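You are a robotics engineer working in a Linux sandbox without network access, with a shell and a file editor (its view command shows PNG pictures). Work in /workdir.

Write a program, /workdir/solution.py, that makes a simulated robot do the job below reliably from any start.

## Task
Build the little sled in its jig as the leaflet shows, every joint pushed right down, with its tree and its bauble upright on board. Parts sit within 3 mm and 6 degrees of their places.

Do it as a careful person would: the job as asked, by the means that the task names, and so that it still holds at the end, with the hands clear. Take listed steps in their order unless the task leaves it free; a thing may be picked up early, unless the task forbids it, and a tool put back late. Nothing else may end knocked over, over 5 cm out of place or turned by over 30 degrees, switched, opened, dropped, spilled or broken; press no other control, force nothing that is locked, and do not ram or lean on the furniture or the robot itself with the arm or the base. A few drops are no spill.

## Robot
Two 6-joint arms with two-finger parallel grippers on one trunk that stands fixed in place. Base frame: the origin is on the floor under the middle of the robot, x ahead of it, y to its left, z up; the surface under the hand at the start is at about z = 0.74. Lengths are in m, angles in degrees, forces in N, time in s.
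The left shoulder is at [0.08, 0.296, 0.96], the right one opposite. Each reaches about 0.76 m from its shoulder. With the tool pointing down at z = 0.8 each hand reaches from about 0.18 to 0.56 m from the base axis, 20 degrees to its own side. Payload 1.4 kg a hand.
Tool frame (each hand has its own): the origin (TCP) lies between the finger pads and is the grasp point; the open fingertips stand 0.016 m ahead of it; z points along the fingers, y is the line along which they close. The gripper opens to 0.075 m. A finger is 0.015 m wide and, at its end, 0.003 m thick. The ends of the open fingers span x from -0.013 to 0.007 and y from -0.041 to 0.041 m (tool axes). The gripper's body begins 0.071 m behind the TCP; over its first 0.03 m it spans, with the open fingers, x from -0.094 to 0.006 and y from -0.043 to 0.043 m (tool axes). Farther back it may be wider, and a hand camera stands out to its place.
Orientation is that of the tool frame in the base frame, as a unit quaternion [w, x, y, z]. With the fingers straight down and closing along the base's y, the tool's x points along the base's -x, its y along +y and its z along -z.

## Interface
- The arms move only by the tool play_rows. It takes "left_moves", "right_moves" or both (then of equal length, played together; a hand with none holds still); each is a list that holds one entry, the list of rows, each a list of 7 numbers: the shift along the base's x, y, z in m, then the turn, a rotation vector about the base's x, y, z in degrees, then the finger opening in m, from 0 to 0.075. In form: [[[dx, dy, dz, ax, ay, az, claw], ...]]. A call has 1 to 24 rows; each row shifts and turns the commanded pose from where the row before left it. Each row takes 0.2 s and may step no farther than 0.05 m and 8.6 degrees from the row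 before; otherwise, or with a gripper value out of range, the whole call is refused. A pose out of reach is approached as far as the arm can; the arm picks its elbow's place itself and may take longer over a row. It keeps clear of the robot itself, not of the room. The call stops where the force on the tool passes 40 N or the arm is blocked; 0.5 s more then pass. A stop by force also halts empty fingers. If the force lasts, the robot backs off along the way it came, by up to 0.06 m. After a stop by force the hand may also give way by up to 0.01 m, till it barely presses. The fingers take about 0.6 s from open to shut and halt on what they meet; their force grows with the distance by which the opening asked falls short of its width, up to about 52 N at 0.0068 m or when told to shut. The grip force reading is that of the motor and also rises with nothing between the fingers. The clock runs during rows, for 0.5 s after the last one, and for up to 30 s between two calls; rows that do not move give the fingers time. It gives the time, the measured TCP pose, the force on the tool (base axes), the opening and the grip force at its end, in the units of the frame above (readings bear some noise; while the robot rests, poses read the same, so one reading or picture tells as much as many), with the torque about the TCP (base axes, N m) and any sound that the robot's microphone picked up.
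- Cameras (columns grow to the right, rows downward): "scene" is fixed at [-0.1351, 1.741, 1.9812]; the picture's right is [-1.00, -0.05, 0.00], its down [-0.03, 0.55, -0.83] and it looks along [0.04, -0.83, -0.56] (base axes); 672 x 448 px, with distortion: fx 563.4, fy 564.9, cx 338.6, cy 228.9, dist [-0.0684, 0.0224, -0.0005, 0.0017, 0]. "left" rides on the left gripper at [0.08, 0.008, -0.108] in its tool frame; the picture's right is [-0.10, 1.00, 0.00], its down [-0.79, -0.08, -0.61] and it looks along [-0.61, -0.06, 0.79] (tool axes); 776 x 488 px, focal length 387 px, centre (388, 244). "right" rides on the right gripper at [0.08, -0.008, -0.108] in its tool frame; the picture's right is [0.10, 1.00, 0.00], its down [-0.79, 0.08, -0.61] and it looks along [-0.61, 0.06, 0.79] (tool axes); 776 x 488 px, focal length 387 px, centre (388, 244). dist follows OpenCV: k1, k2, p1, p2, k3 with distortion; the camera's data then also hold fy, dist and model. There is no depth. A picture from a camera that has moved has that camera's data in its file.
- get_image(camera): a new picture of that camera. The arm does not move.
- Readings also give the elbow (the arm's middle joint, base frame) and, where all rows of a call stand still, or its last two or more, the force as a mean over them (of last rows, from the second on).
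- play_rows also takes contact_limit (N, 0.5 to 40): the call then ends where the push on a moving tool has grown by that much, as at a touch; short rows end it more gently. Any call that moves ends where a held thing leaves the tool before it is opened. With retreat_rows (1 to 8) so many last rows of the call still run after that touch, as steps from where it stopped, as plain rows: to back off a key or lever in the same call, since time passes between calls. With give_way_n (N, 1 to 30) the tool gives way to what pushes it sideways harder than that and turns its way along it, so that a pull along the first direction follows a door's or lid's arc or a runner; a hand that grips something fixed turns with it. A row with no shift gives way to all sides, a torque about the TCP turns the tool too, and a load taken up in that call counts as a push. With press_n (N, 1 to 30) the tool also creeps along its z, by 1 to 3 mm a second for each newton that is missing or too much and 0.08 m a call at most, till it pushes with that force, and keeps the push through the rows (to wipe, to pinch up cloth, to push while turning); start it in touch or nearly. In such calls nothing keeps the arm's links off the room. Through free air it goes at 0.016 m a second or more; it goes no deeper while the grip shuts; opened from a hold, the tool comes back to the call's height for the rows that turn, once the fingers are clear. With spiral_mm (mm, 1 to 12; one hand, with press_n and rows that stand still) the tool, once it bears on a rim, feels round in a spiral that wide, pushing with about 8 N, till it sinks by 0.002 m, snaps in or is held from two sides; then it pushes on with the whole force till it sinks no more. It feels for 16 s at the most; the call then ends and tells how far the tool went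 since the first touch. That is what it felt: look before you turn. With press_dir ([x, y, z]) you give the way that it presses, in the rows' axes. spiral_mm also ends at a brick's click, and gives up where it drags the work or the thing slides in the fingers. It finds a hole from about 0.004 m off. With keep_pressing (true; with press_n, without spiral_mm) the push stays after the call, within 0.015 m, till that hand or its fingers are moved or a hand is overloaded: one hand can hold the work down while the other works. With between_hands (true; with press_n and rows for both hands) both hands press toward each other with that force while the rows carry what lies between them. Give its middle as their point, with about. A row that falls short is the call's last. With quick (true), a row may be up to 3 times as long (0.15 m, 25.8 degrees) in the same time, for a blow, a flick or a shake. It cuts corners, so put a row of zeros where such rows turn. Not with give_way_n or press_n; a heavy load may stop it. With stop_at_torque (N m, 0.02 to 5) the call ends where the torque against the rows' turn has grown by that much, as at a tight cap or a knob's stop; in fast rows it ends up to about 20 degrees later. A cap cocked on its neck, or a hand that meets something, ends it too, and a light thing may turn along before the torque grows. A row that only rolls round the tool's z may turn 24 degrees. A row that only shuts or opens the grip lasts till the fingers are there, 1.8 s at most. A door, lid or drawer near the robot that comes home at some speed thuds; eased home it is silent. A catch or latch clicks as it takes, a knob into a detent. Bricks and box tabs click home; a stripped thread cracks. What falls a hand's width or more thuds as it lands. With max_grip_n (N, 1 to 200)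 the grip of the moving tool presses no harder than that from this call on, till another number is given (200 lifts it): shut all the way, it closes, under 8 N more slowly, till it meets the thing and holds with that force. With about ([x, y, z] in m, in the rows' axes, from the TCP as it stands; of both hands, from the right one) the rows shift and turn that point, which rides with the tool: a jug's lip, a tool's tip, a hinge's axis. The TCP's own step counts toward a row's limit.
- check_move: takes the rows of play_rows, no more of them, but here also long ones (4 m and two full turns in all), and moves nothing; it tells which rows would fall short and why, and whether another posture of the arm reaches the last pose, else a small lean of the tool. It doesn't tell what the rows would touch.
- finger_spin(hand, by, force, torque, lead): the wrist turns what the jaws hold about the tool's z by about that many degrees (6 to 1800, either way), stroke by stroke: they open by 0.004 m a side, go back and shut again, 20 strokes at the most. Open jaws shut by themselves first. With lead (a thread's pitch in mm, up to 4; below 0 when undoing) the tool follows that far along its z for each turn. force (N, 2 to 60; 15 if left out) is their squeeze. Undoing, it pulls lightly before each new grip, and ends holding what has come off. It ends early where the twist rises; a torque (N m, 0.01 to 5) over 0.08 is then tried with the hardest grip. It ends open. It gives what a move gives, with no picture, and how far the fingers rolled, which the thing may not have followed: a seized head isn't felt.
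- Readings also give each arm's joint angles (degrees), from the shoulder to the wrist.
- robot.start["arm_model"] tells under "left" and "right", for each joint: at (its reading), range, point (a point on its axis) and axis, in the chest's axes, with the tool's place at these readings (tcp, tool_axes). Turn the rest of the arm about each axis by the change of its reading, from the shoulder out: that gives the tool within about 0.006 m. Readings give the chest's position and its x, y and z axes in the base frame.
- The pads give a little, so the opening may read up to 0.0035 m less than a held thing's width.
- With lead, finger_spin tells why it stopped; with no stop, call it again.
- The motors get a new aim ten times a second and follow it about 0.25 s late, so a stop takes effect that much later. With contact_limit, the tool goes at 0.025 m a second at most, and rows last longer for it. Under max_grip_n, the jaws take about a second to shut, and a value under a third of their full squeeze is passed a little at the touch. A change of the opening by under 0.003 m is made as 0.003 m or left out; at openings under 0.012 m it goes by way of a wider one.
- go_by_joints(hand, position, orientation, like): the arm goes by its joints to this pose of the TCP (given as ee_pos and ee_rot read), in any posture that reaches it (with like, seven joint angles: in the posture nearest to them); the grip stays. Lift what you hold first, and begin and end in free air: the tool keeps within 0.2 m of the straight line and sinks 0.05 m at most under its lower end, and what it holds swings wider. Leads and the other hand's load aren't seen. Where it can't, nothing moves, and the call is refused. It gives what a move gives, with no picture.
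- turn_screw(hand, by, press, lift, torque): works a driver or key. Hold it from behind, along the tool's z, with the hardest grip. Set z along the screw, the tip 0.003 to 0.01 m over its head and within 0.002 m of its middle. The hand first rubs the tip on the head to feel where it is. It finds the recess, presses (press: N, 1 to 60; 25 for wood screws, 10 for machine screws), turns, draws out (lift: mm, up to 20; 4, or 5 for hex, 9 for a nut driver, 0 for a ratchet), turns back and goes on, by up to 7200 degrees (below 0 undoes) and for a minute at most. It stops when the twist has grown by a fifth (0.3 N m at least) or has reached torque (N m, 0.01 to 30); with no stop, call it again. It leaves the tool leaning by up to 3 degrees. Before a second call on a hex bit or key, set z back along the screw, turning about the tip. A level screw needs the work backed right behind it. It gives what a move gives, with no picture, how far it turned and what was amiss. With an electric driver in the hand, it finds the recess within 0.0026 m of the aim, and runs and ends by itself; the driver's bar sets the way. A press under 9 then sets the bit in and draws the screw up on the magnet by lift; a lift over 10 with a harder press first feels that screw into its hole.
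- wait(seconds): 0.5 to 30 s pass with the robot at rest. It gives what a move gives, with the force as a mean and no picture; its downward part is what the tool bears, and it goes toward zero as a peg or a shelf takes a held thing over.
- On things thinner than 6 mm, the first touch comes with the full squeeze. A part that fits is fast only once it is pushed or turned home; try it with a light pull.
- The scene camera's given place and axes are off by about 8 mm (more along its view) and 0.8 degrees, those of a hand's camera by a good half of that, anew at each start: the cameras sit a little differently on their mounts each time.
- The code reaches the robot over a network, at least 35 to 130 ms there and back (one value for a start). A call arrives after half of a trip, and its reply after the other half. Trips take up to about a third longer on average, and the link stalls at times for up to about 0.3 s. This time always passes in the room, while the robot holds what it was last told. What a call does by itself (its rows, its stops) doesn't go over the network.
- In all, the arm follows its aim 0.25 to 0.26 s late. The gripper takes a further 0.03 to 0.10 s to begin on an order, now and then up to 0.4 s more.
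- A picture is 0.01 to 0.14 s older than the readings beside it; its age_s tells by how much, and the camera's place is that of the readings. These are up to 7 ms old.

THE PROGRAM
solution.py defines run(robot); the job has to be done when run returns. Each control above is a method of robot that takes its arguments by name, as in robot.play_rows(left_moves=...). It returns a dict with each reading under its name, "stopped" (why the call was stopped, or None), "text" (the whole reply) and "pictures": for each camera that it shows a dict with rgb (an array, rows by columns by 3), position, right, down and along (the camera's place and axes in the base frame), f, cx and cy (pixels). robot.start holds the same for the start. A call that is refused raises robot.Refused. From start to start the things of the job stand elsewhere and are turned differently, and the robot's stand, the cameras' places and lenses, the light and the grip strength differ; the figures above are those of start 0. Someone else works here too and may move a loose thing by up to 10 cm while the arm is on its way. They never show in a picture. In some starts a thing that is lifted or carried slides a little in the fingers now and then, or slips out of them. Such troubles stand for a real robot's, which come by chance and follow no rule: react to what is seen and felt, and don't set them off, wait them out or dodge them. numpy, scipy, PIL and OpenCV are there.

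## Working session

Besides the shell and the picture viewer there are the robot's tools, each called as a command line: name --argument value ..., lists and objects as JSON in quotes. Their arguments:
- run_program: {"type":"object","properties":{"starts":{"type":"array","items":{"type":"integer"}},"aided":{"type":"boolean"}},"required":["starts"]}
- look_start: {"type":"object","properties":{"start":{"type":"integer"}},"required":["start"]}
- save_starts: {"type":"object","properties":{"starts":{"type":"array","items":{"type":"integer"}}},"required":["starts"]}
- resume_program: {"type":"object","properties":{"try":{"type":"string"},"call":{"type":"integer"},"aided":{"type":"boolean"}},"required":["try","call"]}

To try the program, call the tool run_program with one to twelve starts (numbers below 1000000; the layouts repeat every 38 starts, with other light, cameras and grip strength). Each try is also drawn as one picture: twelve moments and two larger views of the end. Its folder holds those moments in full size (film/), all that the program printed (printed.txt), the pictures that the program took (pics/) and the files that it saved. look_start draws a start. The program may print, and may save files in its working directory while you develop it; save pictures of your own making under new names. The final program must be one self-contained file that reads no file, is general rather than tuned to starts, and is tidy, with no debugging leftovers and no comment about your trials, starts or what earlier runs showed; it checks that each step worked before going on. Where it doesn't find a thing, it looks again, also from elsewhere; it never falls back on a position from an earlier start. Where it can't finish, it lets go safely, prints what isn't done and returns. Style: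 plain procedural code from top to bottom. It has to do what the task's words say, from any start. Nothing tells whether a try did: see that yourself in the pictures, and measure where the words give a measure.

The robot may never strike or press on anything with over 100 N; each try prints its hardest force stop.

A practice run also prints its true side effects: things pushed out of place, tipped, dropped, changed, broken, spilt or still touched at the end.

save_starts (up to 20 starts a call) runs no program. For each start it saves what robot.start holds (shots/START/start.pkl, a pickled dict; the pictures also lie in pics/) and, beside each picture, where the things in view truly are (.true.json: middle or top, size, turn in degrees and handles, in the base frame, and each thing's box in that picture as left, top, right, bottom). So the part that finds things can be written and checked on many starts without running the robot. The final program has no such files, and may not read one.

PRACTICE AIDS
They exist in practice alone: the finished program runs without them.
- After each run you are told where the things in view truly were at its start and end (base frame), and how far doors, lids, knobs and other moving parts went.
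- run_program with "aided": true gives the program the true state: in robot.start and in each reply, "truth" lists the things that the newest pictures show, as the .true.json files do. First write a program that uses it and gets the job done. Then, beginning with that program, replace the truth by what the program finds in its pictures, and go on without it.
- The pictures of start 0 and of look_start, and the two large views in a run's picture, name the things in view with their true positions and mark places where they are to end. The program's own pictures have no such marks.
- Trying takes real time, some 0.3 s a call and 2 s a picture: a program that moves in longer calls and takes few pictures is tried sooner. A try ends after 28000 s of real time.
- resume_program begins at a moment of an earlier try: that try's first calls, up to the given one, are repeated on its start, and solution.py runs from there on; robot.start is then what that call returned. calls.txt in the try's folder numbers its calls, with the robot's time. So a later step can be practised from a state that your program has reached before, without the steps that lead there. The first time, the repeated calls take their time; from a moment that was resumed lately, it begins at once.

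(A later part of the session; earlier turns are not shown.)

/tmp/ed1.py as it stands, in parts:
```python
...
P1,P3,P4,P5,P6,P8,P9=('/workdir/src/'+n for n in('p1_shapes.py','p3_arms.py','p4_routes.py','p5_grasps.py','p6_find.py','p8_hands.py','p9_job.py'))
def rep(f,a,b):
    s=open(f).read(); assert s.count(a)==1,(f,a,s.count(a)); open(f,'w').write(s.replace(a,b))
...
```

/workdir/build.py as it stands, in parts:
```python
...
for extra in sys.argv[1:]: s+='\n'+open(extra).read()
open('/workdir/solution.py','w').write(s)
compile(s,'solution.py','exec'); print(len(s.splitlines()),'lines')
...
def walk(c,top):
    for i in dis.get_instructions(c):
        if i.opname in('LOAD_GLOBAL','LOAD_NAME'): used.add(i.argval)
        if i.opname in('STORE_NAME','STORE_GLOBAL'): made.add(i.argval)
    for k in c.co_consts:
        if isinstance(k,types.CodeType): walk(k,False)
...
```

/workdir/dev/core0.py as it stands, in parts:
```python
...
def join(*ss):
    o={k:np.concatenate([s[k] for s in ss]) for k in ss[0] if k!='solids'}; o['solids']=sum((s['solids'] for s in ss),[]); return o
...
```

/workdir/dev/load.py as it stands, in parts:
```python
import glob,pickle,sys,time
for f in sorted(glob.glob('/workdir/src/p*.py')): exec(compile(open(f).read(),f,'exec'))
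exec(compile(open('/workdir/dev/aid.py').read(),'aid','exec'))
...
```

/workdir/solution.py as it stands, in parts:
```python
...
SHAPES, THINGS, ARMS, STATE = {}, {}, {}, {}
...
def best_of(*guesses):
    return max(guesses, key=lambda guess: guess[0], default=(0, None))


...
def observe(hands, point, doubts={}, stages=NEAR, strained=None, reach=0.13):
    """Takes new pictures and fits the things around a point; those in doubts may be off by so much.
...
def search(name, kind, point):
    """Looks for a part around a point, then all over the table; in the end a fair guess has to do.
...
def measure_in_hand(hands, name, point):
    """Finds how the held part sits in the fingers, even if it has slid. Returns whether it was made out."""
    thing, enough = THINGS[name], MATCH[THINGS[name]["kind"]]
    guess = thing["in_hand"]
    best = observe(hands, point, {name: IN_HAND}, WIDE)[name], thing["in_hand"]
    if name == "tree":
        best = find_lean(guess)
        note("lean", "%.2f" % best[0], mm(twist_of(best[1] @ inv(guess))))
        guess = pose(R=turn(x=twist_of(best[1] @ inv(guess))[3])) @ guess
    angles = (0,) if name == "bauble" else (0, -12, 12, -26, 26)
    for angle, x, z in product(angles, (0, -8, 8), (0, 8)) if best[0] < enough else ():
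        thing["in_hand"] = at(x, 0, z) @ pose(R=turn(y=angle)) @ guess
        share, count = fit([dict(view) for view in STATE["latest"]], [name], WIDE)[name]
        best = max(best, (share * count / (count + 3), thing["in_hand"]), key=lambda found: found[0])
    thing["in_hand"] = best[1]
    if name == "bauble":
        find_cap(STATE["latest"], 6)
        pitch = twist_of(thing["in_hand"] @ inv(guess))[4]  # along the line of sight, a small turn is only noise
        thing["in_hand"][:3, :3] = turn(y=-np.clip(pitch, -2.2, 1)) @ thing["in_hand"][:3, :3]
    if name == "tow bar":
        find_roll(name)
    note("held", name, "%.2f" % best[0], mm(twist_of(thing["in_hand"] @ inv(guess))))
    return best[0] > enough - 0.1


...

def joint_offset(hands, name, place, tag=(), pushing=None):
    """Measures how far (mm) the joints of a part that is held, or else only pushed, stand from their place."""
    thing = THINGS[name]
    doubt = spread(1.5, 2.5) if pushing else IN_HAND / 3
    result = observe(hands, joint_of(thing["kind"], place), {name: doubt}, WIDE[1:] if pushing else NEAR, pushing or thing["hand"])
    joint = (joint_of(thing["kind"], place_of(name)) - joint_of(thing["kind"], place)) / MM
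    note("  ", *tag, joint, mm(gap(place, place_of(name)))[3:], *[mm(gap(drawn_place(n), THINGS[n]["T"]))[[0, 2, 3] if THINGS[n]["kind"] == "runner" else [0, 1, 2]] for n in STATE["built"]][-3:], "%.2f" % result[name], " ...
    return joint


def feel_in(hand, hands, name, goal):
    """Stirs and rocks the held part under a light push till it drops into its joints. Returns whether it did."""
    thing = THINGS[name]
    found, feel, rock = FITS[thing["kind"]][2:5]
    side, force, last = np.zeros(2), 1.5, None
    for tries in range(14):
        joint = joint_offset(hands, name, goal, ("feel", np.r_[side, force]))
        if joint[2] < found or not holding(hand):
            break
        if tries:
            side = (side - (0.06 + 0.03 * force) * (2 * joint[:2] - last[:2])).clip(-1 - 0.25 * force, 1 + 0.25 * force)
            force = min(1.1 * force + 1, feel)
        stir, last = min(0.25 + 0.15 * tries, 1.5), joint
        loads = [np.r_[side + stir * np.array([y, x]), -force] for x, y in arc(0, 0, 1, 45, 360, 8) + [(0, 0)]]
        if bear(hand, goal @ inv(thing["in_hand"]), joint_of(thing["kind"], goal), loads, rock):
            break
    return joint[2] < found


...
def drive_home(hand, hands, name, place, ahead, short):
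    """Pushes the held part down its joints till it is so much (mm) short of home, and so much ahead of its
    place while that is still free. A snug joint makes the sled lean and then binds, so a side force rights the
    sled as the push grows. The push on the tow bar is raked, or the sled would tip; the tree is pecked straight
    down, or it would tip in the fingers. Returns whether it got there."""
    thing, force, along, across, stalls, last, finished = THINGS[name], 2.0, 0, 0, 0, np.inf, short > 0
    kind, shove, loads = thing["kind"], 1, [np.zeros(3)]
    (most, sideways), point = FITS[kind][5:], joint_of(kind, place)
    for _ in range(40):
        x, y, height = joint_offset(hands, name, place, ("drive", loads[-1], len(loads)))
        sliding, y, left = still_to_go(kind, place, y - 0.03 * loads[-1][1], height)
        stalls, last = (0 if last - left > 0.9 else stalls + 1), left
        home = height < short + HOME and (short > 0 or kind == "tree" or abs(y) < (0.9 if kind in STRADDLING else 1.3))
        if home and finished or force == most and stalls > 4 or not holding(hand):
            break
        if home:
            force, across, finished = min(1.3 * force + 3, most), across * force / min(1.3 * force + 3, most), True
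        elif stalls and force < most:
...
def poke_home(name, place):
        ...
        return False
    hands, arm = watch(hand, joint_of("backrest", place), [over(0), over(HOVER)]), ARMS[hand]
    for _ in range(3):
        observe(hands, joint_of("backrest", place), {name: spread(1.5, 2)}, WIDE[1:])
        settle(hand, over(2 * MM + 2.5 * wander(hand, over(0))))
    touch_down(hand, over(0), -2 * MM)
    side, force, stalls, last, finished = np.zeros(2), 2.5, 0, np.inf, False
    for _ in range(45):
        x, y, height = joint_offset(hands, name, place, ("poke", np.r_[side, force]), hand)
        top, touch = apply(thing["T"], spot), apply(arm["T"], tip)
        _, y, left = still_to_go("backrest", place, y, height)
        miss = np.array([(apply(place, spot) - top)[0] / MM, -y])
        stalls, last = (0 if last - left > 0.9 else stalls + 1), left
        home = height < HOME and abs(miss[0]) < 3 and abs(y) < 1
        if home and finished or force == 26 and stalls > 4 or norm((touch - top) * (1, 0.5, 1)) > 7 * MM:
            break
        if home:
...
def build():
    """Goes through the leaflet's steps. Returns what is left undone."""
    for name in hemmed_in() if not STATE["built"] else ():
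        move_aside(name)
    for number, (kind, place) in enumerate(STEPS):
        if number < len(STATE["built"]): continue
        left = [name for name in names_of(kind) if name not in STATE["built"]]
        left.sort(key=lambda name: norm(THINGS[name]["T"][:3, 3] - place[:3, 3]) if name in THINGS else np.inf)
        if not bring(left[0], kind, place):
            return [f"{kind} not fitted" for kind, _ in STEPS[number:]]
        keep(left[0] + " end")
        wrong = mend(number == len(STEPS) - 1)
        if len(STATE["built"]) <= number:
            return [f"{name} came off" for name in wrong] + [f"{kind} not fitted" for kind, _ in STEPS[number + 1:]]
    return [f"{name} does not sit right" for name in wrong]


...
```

```bash
cd /workdir; cat src/p6_find.py; cat /tmp/ed1.py
```

```text
# ---------------------------------------------------------------- finding things
# Many poses of a shape are scored against the colours and the edges of several views at once; the
# best ones are fitted and then judged by how well their edges and colours match.

WOODEN, REDDISH, BLUISH, WHITE, GOLDEN, BARE = range(6)
COLOUR_OF = np.array([WOODEN, WOODEN, WOODEN, WOODEN, REDDISH, WHITE, GOLDEN, BARE, WHITE])
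HOLDERS = {"jig": 16, "rack": 11, "slat rest": 13, "ornament rack": 16}
GOOD = {"leaflet": 0.45, "rack": 0.5, "slat rest": 0.45, "bauble": 0.4, "tree": 0.47, "bearer": 0.7, "tow bar": 0.55, "backrest": 0.55}
SEATS = {
    "runner": [("rack", at(2.4, -40, 4)), ("rack", at(2.4, -85, 4))],
    "bearer": [("rack", at(-15, 42, 4)), ("rack", at(-85, 42, 4))],
    "backrest": [("rack", at(65, 42, 4))],
    "slat rest": [("wide slat", at(0, 0, -13))],
    "tree": [("ornament rack", at(0, -40, 6))],
    "bauble": [("ornament rack", at(0, 38, 35)), ("wide slat", at(BAUBLE_HOLE, 0, 26))],
}
FAIR, CAP_REACH = 0.72, np.arange(23, 28) * MM


def ramp(x, low, high):
    return np.clip((x - low) / (high - low), 0, 1)


def sample(view, points):
    """Rows and columns of points (camera frame) in a picture, and which of them are in sight."""
    uv = pixels(view, points).clip(-1, 2000) + 0.5
    rows, columns = view["free"].shape
    v, u = uv[..., 1].astype(int).clip(0, rows - 1), uv[..., 0].astype(int).clip(0, columns - 1)
    return v, u, (points[..., 2] > 0.05) & (uv > 0).all(-1) & (uv < (columns, rows)).all(-1) & view["free"][v, u]


def table_grid(step, low=(0.2, -0.75), high=(0.8, 0.55)):
    """Points of the table's plane, in the world frame."""
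    x, y = np.meshgrid(*[np.arange(a, b, step) for a, b in zip(low, high)])
    return apply(STATE["base"], np.c_[x.ravel(), y.ravel(), np.full(x.size, TABLE)]) * (1, 1, 0)


def study(view):
    """Adds to a view how much each pixel has of each colour, and its distance from edges of each direction."""
    if "colours" in view:
        return view
    logs, arm = np.log(cv2.GaussianBlur(view["rgb"], (0, 0), 0.8) + np.float32(8)), ARMS[view["hand"]]
    v, u, seen = sample(view, apply(inv(camera_of(view)), table_grid(0.005, (0.25, -0.4), (0.65, 0.45))))
    grey = logs[v[seen], u[seen]]
    grey = grey[(abs(grey[:, 0] - grey[:, 2] + 0.1) < 0.3) & (abs(grey[:, 0] - grey[:, 1]) < 0.2) & (grey[:, 1] > 4)]
    if len(grey) > 200 or "grey" not in arm:
        arm["grey"] = np.median(grey, 0) if len(grey) else np.full(3, 4.8)
    r, g, b = np.moveaxis(logs - arm["grey"], -1, 0)
    red, dull = ramp(r - g, 0.55, 0.8), 1 - ramp(np.maximum(abs(r - b), abs(r - g) * 2), 0.12, 0.25)
    weight = (dull * (abs(g) < 0.3)).astype(np.float32)
    light = g - cv2.blur(g.astype(np.float32) * weight, (91, 91)) / (cv2.blur(weight, (91, 91)) + 0.02)
    view["colours"] = (255 * np.array([
        ramp(r - b, 0.15, 0.35) * ramp(g - b, 0.03, 0.15) * (1 - red), red, ramp(b - r, 0.1, 0.35),
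        ramp(2 * light + r - g, 0.08, 0.3) * (1 - ramp(abs(r - b), 0.3, 0.45)),
        ramp(2 * g - b - r, 0.14, 0.24) * ramp(g - b, 0.28, 0.4) * ramp(r - g, 0.05, 0.1),
        dull * ramp(light, -0.5, -0.3) * (1 - ramp(light, 0.15, 0.3))])).astype(np.uint8)
    if "leaflet" in THINGS:
        outline = apply(inv(camera_of(view)) @ THINGS["leaflet"]["T"], SHAPES["leaflet"]["point"] * 1.04 - X * 6 * MM)
        outline = pixels(view, outline[outline[:, 2] > 0.03]).astype(np.int32)
        if len(outline) > 2:
            cv2.fillConvexPoly(view["colours"][WHITE], cv2.convexHull(outline), 50)
    dx, dy = (cv2.Sobel(view["smooth"] * 400, cv2.CV_32F, *order) for order in ((1, 0), (0, 1)))
    channel = np.argmax(dx ** 2 + dy ** 2, -1)[..., None]
    dx, dy = (np.take_along_axis(d, channel, -1)[..., 0] for d in (dx, dy))
    edge = (cv2.Canny(dx.astype(np.int16), dy.astype(np.int16), 25, 55, L2gradient=True) > 0) & view["free"]
    direction = np.arctan2(dx, -dy) / np.pi * 8
    view["edges"] = np.array([cv2.distanceTransform((~(edge & (abs((direction - k + 4) % 8 - 4) < 0.85))).astype(np.uint8),
                                                    cv2.DIST_L2, 3).clip(0, 60) * 4 for k in range(8)], np.uint8)
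    return view


def colour_spots(shape, count):
    """Points just inside a shape, with their colours."""
    points, colours = shape["point"] - (shape["a"] + shape["b"]) * 1.8 * MM, COLOUR_OF[shape["finish"][:, 0]]
    if PAPER in shape["finish"]:
        low = shape["point"][:, 2] < 0.04
        outside = (shape["point"] + shape["b"] * 8 * MM)[low] - X * 6 * MM
        points = np.r_[(shape["point"] - shape["b"] * 4 * MM)[low], outside]
        colours = np.repeat([WHITE, BARE], low.sum())
    if "ball" in shape:
        points, colours = unit(np.random.default_rng(0).normal(size=(count, 3))) * shape["ball"] * 0.95, np.full(count, BLUISH)
    k = np.linspace(0, len(points) - 1, count).astype(int)
    return points[k], colours[k]


def carried(T, vectors, shift=1):
    return vectors.astype(np.float32) @ np.swapaxes(T[:, :3, :3], 1, 2) + T[:, None, :3, 3] * shift


def colour_score(shape, poses, views, count):
    points, colours = colour_spots(shape, count)
    total, seen_total = np.zeros(len(poses)), 0.4 * count
    for view in views:
        v, u, seen = sample(view, carried((inv(camera_of(view)) @ poses).astype(np.float32), points))
        total, seen_total = total + (view["colours"][colours, v, u] * seen).sum(1) / 255, seen_total + seen.sum(1)
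    return total / seen_total


def edge_score(shape, poses, views, count, slack):
    k = np.linspace(0, len(shape["point"]) - 1, count).astype(int)
    total, seen_total = np.zeros(len(poses)), 0.25 * count
    for view in views:
        T = (inv(camera_of(view)) @ poses).astype(np.float32)
        if "ball" in shape:
            P, along, _ = ball_outline(shape["ball"], T[:, :3, 3], count)
            v, u, seen = sample(view, P)
        else:
            P, along = carried(T, shape["point"][k]), carried(T, shape["along"][k], 0)
            sees_a, sees_b = ((carried(T, shape[face][k], 0) * P).sum(-1) < 0 for face in "ab")
            v, u, seen = sample(view, P)
            seen &= np.where(shape["kind"][k] == SMOOTH, sees_a ^ sees_b, sees_a | sees_b)
        d = along[..., :2] - P[..., :2] * along[..., 2:] / P[..., 2:].clip(0.01)
        direction = np.round(np.arctan2(d[..., 1], d[..., 0]) / np.pi * 8).astype(int) % 8
        miss = view["edges"][direction, v, u] / (4 * (0.7 + slack * view["f"] / P[..., 2].clip(0.05)))
        total, seen_total = total + (np.exp(-0.5 * miss ** 2) * seen).sum(1), seen_total + seen.sum(1)
    return total / seen_total


def score(shape, poses, views, count, slack):
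    views = [view for view in views if sample(view, apply(inv(camera_of(view)) @ poses[0], shape["point"]))[2].any()
             or sample(view, apply(inv(camera_of(view)), poses[:, :3, 3]))[2].any()]
    parts = [colour_score(shape, some, views, count // 2).clip(0, 0.6) *
             (0.2 + edge_score(shape, some, views, count, slack))
             for some in np.array_split(poses, len(poses) // 4000 + 1)]
    return np.concatenate(parts)


def best_views(views, point, count):
    """The views that show most of the surroundings of a point, from nearest."""
    around = point + np.array(list(product((-0.04, 0, 0.04), (-0.04, 0, 0.04), (0, 0.02))))
    local = [apply(inv(camera_of(view)), around) for view in views]
    worth = [sample(view, P)[2].mean() / max(norm(P).mean(), 0.25) for view, P in zip(views, local)]
    return [views[i] for i in np.argsort(worth)[::-1][:count] if worth[i] > 0]


def bare_share(views, points):
    """How much like bare table each point looks, in the view where it does most."""
    best = np.zeros(len(points))
    for view in views:
        v, u, seen = sample(view, apply(inv(camera_of(view)), points))
        best = np.maximum(best, cv2.blur(study(view)["colours"][BARE], (5, 5))[v, u] * seen / 255)
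    return best


def table_spots(views, step, reach):
    """The points of the table within reach of a stretch that is seen bare, and not behind the leaflet."""
    coarse, spots = table_grid(0.01), table_grid(step)
    if "leaflet" in THINGS:
        behind = lambda P: (apply(inv(THINGS["leaflet"]["T"]), P) * (-1, 1, 0)).T
        coarse, spots = (P[(behind(P)[0] > 0) | (abs(behind(P)[1]) > 0.21)] for P in (coarse, spots))
    bare = coarse[bare_share(views, coarse) > 0.8]
    bare = bare[cKDTree(bare).query_ball_point(bare, 0.021, return_length=True) >= 8]
    return spots[cKDTree(bare).query(spots)[0] < reach]


def support_under(points):
    height = np.zeros(len(points))
    for name, top in HOLDERS.items():
        if name in THINGS:
            local, (low, high) = apply(inv(THINGS[name]["T"]), points), bounds_of(SHAPES[name])
            height[((local > low) & (local < high))[:, :2].all(1)] = top * MM
    return height


def rests_to_try(kind):
    if kind == "bauble":
        return [(BALL, turn()), (BALL + 12.5, turn())]
    if kind in ("wide slat", "narrow slat"):
        return [(0, turn()), (13, turn())]
    return [(height, R) for height, R, _ in RESTS.get(kind, [(0, turn(), 0)])][:2 if kind == "bearer" else None]


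def poses_to_try(kind, views, spots, turn_step):
    """Resting poses over the spots at which the views show the thing's colour."""
    points, colours = colour_spots(SHAPES[kind], 200)
    k = norm(points - points.mean(0)).argmin()
    anchor, poses = points[k] * (kind != "bauble"), []
    masks = [cv2.dilate(view["colours"][colours[k]], np.ones((9, 9))) for view in views]
    for height, R in rests_to_try(kind):
        places = spots + UP * (height * MM + (R @ anchor)[2])
        total, seen_total = 0, 0.3
        for view, mask in zip(views, masks):
            v, u, seen = sample(view, apply(inv(camera_of(view)), places))
            total, seen_total = total + mask[v, u] / 255 * seen, seen_total + seen
        places = places[total / seen_total > 0.5]
        upright = SYMMETRIES.get(kind) is SPINS and R[2, 2] > 0.99
        half = kind in ("narrow slat", "tow bar", "bearer") and R[2, 2] > 0.99
        for yaw in np.arange(0, 180 if half else 360, 360 if upright else turn_step):
            T = np.tile(pose(R=turn(z=yaw) @ R), (len(places), 1, 1))
            T[:, :3, 3] = places - T[:, :3, :3] @ anchor
            poses.append(T)
    return np.concatenate(poses)


def jittered(T, middle, sd, dice, count=250):
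    moves = np.tile(np.eye(4), (count, 1, 1))
    steps = dice.normal(size=(count, 6)) * sd * (np.arange(count) > 0)[:, None]
    moves[:, :3, :3] = Rotation.from_rotvec(steps[:, 3:], degrees=True).as_matrix()
    centre = apply(T, middle)
    moves[:, :3, 3] = steps[:, :3] + centre - moves[:, :3, :3] @ centre
    return moves @ T


def alike(kind, A, B, within):
    """Whether two poses of a shape put it in much the same place."""
    points = SHAPES[kind]["point"][::7]
    return cdist(apply(A, points), apply(B, points)).min(1).max() < within + 3 * MM


def overlapping(kind, poses, count, depth):
    """At which of the poses a thing of this kind would stick in something else."""
    inner = carried(poses, colour_spots(SHAPES[kind], count)[0])
    inside = np.zeros(inner.shape[:2], bool)
    for thing in THINGS.values():
        if not thing["hand"]:
            inside |= distance_to(thing["shape"], thing["T"], inner.reshape(-1, 3), 0.005).reshape(inside.shape) < -depth
    return inside.mean(1) > 0.12


def best_poses(kind, poses, views, slack, count, freedom):
    """The best few distinct poses, each polished by trying its neighbours."""
    shape, dice, found = SHAPES[kind], np.random.default_rng(0), []
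    if len(poses) > 3000:
        poses = poses[np.argsort(-score(shape, poses, views, 24, slack * 1.3))[:6000]]
    if len(poses) > 10:
        poses = poses[~overlapping(kind, poses, 16, 0)][:3000]
    for T in poses[np.argsort(-score(shape, poses, views, 120, slack))[:150]] if len(poses) else ():
        if len(found) < count and not any(alike(kind, T, other, 2 * slack) for other in found):
            found.append(T)
    for i, T in enumerate(found):
        near = best_views(views, apply(T, middle_of(kind)), 5)
        for share in (1, 0.6, 0.3, 0.15) if near else ():
            tries = jittered(found[i], middle_of(kind) * (kind != "bauble"), freedom * share, dice)
            found[i] = tries[score(shape, tries, near, 120, slack * share).argmax()]
    return found


def find_cap(views, doubt):
    """Turns the bauble so that its cap lies where the views show gold; it may be off by so many degrees."""
    thing, T, ways = THINGS["bauble"], place_of("bauble"), unit(np.random.default_rng(0).normal(size=(100000, 3)))
    (axis, centre), ways = T[:3, 2:].T, ways[ways[:, 2] > -0.6]
    angles, sd, thing["sd"] = np.degrees(np.arccos((ways @ axis).clip(-1, 1))), thing["sd"], FIXED
    total = -0.5 * (angles / doubt) ** 2
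    for view in views:
        view = {**study(view), "prior": np.diag(spread(1.5, 0) ** 2)}
        fit([view], ["bauble"] * (view["hand"] != thing["hand"]))
        ball, P = (apply(inv(camera_of(view)), points) for points in (centre, centre + ways * CAP_REACH[:, None, None]))
        scale = view["f"] * MM / max(ball[2], 0.1)
        brush = cv2.getStructuringElement(cv2.MORPH_ELLIPSE, (2 * int(3 * scale) + 1,) * 2)
        gold = cv2.morphologyEx(view["colours"][GOLDEN], cv2.MORPH_CLOSE, brush) / np.float32(255)
        v, u, seen = sample(view, P)
        seen &= (((P - ball) * P).sum(-1) < 0) | (norm(np.cross(ball, unit(P))) > BALL * MM)
        likely = 100 * (cv2.GaussianBlur(gold, (0, 0), 5 * scale)[v, u] - 0.1) * seen
        total += (likely - (np.arange(-2, 3)[:, None] * 0.9) ** 2 / 2).max(0)
    best = total.argmax()
    T = pose(centre, turn(*unit(np.cross(axis, ways[best])) * angles[best]) @ T[:3, :3])
    thing.update({"in_hand": inv(ARMS[thing["hand"]]["T"]) @ T} if thing["hand"] else {"T": T}, sd=sd)


def judge(name, kind, T, views, sd, stages=NEAR):
    """Fits one guess and says how good it is, from 0 to 1; the views stay as they were."""
    near = [dict(view) for view in best_views(views, apply(T, middle_of(kind)), 4)]
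    add_thing(name, kind, T, sd)
    share, count = fit(near, [name], FINE if kind == "bauble" else stages)[name] if near else (0, 0)
    if kind == "bauble":
        find_cap(near, 90)
    thing = THINGS.pop(name)
    bad = overlapping(kind, thing["T"][None], 150, -0.5 * MM)[0]
    colour = colour_score(thing["shape"], thing["T"][None], near, 100)[0] if near else 0
    return share * count / (count + 10) * ramp(colour, 0.1, 0.45) * (not bad), thing["T"]


def guess_among(name, kind, views, poses, slack=3 * MM, count=4, freedom=spread(3, 4, 0, 0), sd=spread(4, 4, 1, 1)):
    """The best guess at a thing near the given poses: its merit, which is over 1 if the pictures bear it out, and its pose."""
    upright = poses[:, 2, 2] > 0.9
    tries = [T for some in (poses[upright], poses[~upright]) for T in best_poses(kind, some, views, slack, count, freedom)]
    quality, T = best_of(*[judge(name, kind, T, views, sd) for T in tries])
    return quality / GOOD.get(kind, 0.65), T


def best_of(*guesses):
    return max(guesses, key=lambda guess: guess[0], default=(0, None))


def enter(name, kind, guess, least=1.0):
    """Enters a thing if the guess at it has merit enough. Returns whether it has."""
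    note("guess", name, float(guess[0]))
    if guess[0] > least:
        add_thing(name, kind, guess[1], spread(4, 4, 1, 1))
    return guess[0] > least
exec(open('/workdir/dev/ed.py').read())
P1,P3,P4,P5,P6,P8,P9=('/workdir/src/'+n for n in('p1_shapes.py','p3_arms.py','p4_routes.py','p5_grasps.py','p6_find.py','p8_hands.py','p9_job.py'))
def rep(f,a,b):
    s=open(f).read(); assert s.count(a)==1,(f,a,s.count(a)); open(f,'w').write(s.replace(a,b))
def fn(f,name,src):
    import re
    s=open(f).read(); m=re.search(r'^def %s\(.*?(?=^\S|\Z)'%name,s,re.S|re.M); assert m,name
    tail='\n\n\n' if m.end()<len(s) else '\n'
    open(f,'w').write(s[:m.start()]+src.strip('\n')+tail+s[m.end():])
```

```bash
cd /workdir; cat > /tmp/e.py <<'EOF'
exec(open('/tmp/ed1.py').read())
rep(P8,'''        best = max(best, (share * count / (count + 3), thing["in_hand"]), key=lambda found: found[0])
''','''        best = best_of(best, (share * count / (count + 3) - 0.1 * (name == "tree"), thing["in_hand"]))
''')
EOF
python3 /tmp/e.py
cat > final.py <<'EOF'
"""Writes the clean solution.py from src/."""
import glob, re, ast, dis, builtins, types
parts = sorted(glob.glob('/workdir/src/p*.py'))
s = ''.join(open(p).read() if i == 0 else '\n' + open(p).read() for i, p in enumerate(parts))
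lines = [l for l in s.split('\n') if not re.match(r'\s*(if [^:]*: )?(note|keep|note_truth)\(', l)]
s = '\n'.join(lines)
for a, b in [('        if number < len(STATE["built"]): continue\n', ''), (' if not STATE["built"] else ():', ':'),
             ('place, tag=(), pushing=None', 'place, pushing=None'), ('    result = observe(hands, joint_of', '    observe(hands, joint_of'),
             (', ("feel", np.r_[side, force]))', ')'), (', ("drive", loads[-1], len(loads)))', ')'), (', ("poke", np.r_[side, force]), hand)', ', hand)')]:
    assert s.count(a) == 1, a
    s = s.replace(a, b)
assert not re.search(r'\b(note|mm|truth|snap)\b', s)
open('/workdir/solution.py', 'w').write(s)
code = compile(s, 'solution.py', 'exec'); used = set(); made = set(dir(builtins))
def walk(c):
    for i in dis.get_instructions(c):
        if i.opname in ('LOAD_GLOBAL', 'LOAD_NAME'): used.add(i.argval)
        if i.opname in ('STORE_NAME', 'STORE_GLOBAL'): made.add(i.argval)
    for k in c.co_consts:
        if isinstance(k, types.CodeType): walk(k)
walk(code)
print(len(s.splitlines()), 'lines; undefined:', sorted(used - made), 'unused:', sorted(made - used - set(dir(builtins))))
for f in ast.walk(ast.parse(s)):
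    if isinstance(f, ast.FunctionDef):
        st = {n.id for n in ast.walk(f) if isinstance(n, ast.Name) and isinstance(n.ctx, ast.Store)} | {a.arg for a in f.args.args}
        ld = {n.id for n in ast.walk(f) if isinstance(n, ast.Name) and isinstance(n.ctx, ast.Load)}
        if st - ld - {'_'}: print('unused local in', f.name, st - ld - {'_'})
for i, l in enumerate(s.split('\n')):
    if len(l) > 120: print(i + 1, len(l), l.strip()[:60])
EOF
python3 final.py
```

```text
Traceback (most recent call last):
  File "/workdir/final.py", line 12, in <module>
    assert not re.search(r'\b(note|mm|truth|snap)\b', s)
           ^^^^^^^^^^^^^^^^^^^^^^^^^^^^^^^^^^^^^^^^^^^^^
AssertionError
```

```bash
cd /workdir; sed -i "s/r'\\\\b(note|mm|truth|snap)\\\\b'/r'\\\\b(note|mm|snap|keep)\\\\(|truth'/" final.py; grep -n "assert not" final.py; python3 final.py
```

```text
12:assert not re.search(r'\b(note|mm|snap|keep)\(|truth', s)
2315 lines; undefined: [] unused: ['run']
unused local in poke_home {'x'}
unused local in put {'share'}
393 124 for x, t in ((5, 0), (5, FINGER_THICKNESS[k]), (finger_back(
457 123 profile = profile + cv2.remap(picture, q[..., 0], q[..., 1],
539 125 peaks.append(edge_peaks(view["plain" if name == "tree" else 
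974 123 wishes = [(abs(turned) / 25 + abs(tilted) / 12 + abs(distanc
980 131 if clearance(balls[9:]) > PATH_GAP and ball_gap(balls, other
989 137 "runner": [((POST, 0, 34), Y, 8, 0), ((-POST, 0, 34), Y, 8, 
1004 123 "tow bar": [((0, y, 0), turn(y=a) @ X, 13.2, 1 + abs(y) / 24
1042 129 for (point, axis, width, cost), angle, side, (beyond, shallo
1101 121 slope, lean = np.degrees(np.arcsin(abs(G[..., 2, 1]).clip(0,
1117 122 most = 0 if kind not in ("bearer", "backrest") or T[2, 2] < 
1127 124 for spot in spots for height, R, cost in RESTS[kind] for yaw
1160 121 whether that is the goal. Unless this is laid down, the part
1193 135 GOOD = {"leaflet": 0.45, "rack": 0.5, "slat rest": 0.45, "ba
1252 123 view["edges"] = np.array([cv2.distanceTransform((~(edge & (a
1266 127 points, colours = unit(np.random.default_rng(0).normal(size=
1401 121 inside |= distance_to(thing["shape"], thing["T"], inner.resh
1459 127 """The best guess at a thing near the given poses: its merit
1461 123 tries = [T for some in (poses[upright], poses[~upright]) for
1479 121 PARTS = {"runner": 2, "bearer": 2, "wide slat": 1, "narrow s
1505 126 return np.concatenate([x[3:], *[twist_of(inv(true_pose(view[
1510 122 misses(least_squares(misses, np.r_[jig[:2, 3], heading(jig[:
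1536 127 return np.array([THINGS[holder]["T"] @ seat for holder, seat
1544 131 spots = spots if kind in ("bauble", "wide slat", "narrow sla
1550 128 poses = np.concatenate([poses_to_try(kind, views, spots[::2]
1557 126 poses = np.array([at(x, y, 0, yaw) for x in range(110, 290, 
1613 123 return np.min([distance_to(THINGS[name]["shape"], THINGS[nam
1780 122 """Shuts the fingers on a thing as planned, if its edges mat
1910 122 observe(hands, joint_of(thing["kind"], place), {name: doubt}
1998 133 costs = np.array([sum(posture_costs(hand, grips) for grips i
2099 130 poses = np.array([T for rest, cost in resting_places(name) i
2110 126 STEPS = [("runner", at(0, -GAUGE, 8)), ("runner", at(0, GAUG
2126 133 name = min((n for n in STATE["built"] if THINGS[n]["kind"] =
2130 137 return pose((np.mean(moved, 0) - R @ joints.mean(0)) * (1, 1
2146 122 return [(place, 0)] + [(place @ pose(R=turn(y=a)), 3.5 - 0.3
2274 127 steps = [(name, place) for name, (_, place) in zip((n for ki
```

```bash
cd /workdir; cp solution.py /tmp/before.py; awk 'length>120{print FILENAME":"FNR": "$0}' src/p*.py | grep -v "note(" 
```

```text
src/p2_vision.py:80:                        for x, t in ((5, 0), (5, FINGER_THICKNESS[k]), (finger_back(FINGER_Z[k]), min(FINGER_Z[k], 0) / 15))]
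src/p2_vision.py:144:         profile = profile + cv2.remap(picture, q[..., 0], q[..., 1], cv2.INTER_LINEAR, borderMode=cv2.BORDER_REPLICATE) / 3
src/p2_vision.py:226:             peaks.append(edge_peaks(view["plain" if name == "tree" else "smooth"], pixels(view, P), normal, brighter, reach))
src/p4_routes.py:157:     wishes = [(abs(turned) / 25 + abs(tilted) / 12 + abs(distance - 0.33) / 0.06, bearing + turned, dip + tilted, distance)
src/p4_routes.py:163:         if clearance(balls[9:]) > PATH_GAP and ball_gap(balls, others) > ARM_GAP + 0.01 and ball_gap(balls[:9], balls[15:]) > 0.01:
src/p5_grasps.py:7:     "runner": [((POST, 0, 34), Y, 8, 0), ((-POST, 0, 34), Y, 8, 2), ((-POST, 0, 43), X, 26, 3), ((BACK_POST - 18.5, 0, 43), X, 62.2, 4)],
src/p5_grasps.py:22:     "tow bar": [((0, y, 0), turn(y=a) @ X, 13.2, 1 + abs(y) / 24) for y in (-24, 0, 24) for a in (0, -18, 18, -33, 33, 45)]
src/p5_grasps.py:60:             for (point, axis, width, cost), angle, side, (beyond, shallow) in product(pinches, range(0, 360, 5), (1, -1), BITES):
src/p5_grasps.py:119:     slope, lean = np.degrees(np.arcsin(abs(G[..., 2, 1]).clip(0, 1))), np.degrees(np.arccos((-G[..., 2, 2]).clip(-1, 1)))
src/p5_grasps.py:135:     most = 0 if kind not in ("bearer", "backrest") or T[2, 2] < 0.95 or T[2, 3] > 0.01 else 10 if T[2, 3] > 2 * MM else 15
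src/p5_grasps.py:145:              for spot in spots for height, R, cost in RESTS[kind] for yaw in range(0, 360, 360 if kind == "bauble" else 20)]
src/p5_grasps.py:178:     whether that is the goal. Unless this is laid down, the part is first set down elsewhere where that serves better."""
src/p6_find.py:9: GOOD = {"leaflet": 0.45, "rack": 0.5, "slat rest": 0.45, "bauble": 0.4, "tree": 0.47, "bearer": 0.7, "tow bar": 0.55, "backrest": 0.55}
src/p6_find.py:68:     view["edges"] = np.array([cv2.distanceTransform((~(edge & (abs((direction - k + 4) % 8 - 4) < 0.85))).astype(np.uint8),
src/p6_find.py:82:         points, colours = unit(np.random.default_rng(0).normal(size=(count, 3))) * shape["ball"] * 0.95, np.full(count, BLUISH)
src/p6_find.py:217:             inside |= distance_to(thing["shape"], thing["T"], inner.reshape(-1, 3), 0.005).reshape(inside.shape) < -depth
src/p6_find.py:275:     """The best guess at a thing near the given poses: its merit, which is over 1 if the pictures bear it out, and its pose."""
src/p6_find.py:277:     tries = [T for some in (poses[upright], poses[~upright]) for T in best_poses(kind, some, views, slack, count, freedom)]
src/p7_survey.py:4: PARTS = {"runner": 2, "bearer": 2, "wide slat": 1, "narrow slat": 2, "backrest": 1, "tow bar": 1, "tree": 1, "bauble": 1}
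src/p7_survey.py:30:         return np.concatenate([x[3:], *[twist_of(inv(true_pose(view["hand"], view["joints"], ARMS[view["hand"]]["bias"])) @ T)
src/p7_survey.py:35:     misses(least_squares(misses, np.r_[jig[:2, 3], heading(jig[:, 0]), np.zeros(2 * size)], x_scale="jac", max_nfev=15).x)
src/p7_survey.py:61:     return np.array([THINGS[holder]["T"] @ seat for holder, seat in SEATS.get(kind, ()) if holder in THINGS]).reshape(-1, 4, 4)
src/p7_survey.py:69:     spots = spots if kind in ("bauble", "wide slat", "narrow slat") and "slat rest" in THINGS else spots[support_under(spots) == 0]
src/p7_survey.py:75:     poses = np.concatenate([poses_to_try(kind, views, spots[::2] + UP * height, 12) for height in (0.008, 0.017, 0.035, 0.065)])
src/p7_survey.py:82:     poses = np.array([at(x, y, 0, yaw) for x in range(110, 290, 8) for y in range(-120, 121, 8) for yaw in range(-15, 16, 2)])
src/p7_survey.py:139:     return np.min([distance_to(THINGS[name]["shape"], THINGS[name]["T"], points + UP * 3 * MM, 0.15) for name in names], 0)
src/p8_hands.py:144:     """Shuts the fingers on a thing as planned, if its edges match so well there. Returns what went wrong, if anything."""
src/p8_hands.py:279:     result = observe(hands, joint_of(thing["kind"], place), {name: doubt}, WIDE[1:] if pushing else NEAR, pushing or thing["hand"])
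src/p8_hands.py:368:     costs = np.array([sum(posture_costs(hand, grips) for grips in ends) + (leans / 25) ** 2 + 99 * (room < 0.012) for hand in HANDS])
src/p8_hands.py:473:     poses = np.array([T for rest, cost in resting_places(name) if cost < 3 for T in twins(thing["kind"], rest)]).reshape(-1, 4, 4)
src/p9_job.py:4: STEPS = [("runner", at(0, -GAUGE, 8)), ("runner", at(0, GAUGE, 8)), ("bearer", at(POST, 0, 38)), ("bearer", at(-POST, 0, 38)),
src/p9_job.py:20:         name = min((n for n in STATE["built"] if THINGS[n]["kind"] == carrier), key=lambda n: norm(STATE["built"][n][:3, 3] - joint))
src/p9_job.py:24:     return pose((np.mean(moved, 0) - R @ joints.mean(0)) * (1, 1, 0) - X * 2.3 * MM * (kind == "bearer" and len(STATE["built"]) == 2), R)
src/p9_job.py:40:     return [(place, 0)] + [(place @ pose(R=turn(y=a)), 3.5 - 0.35 * a) for a in (-5, -10, -15, -20) if kind == "backrest"]
src/p9_job.py:178:     steps = [(name, place) for name, (_, place) in zip((n for kind in PARTS for n in names_of(kind)), STEPS) if name in THINGS]
```

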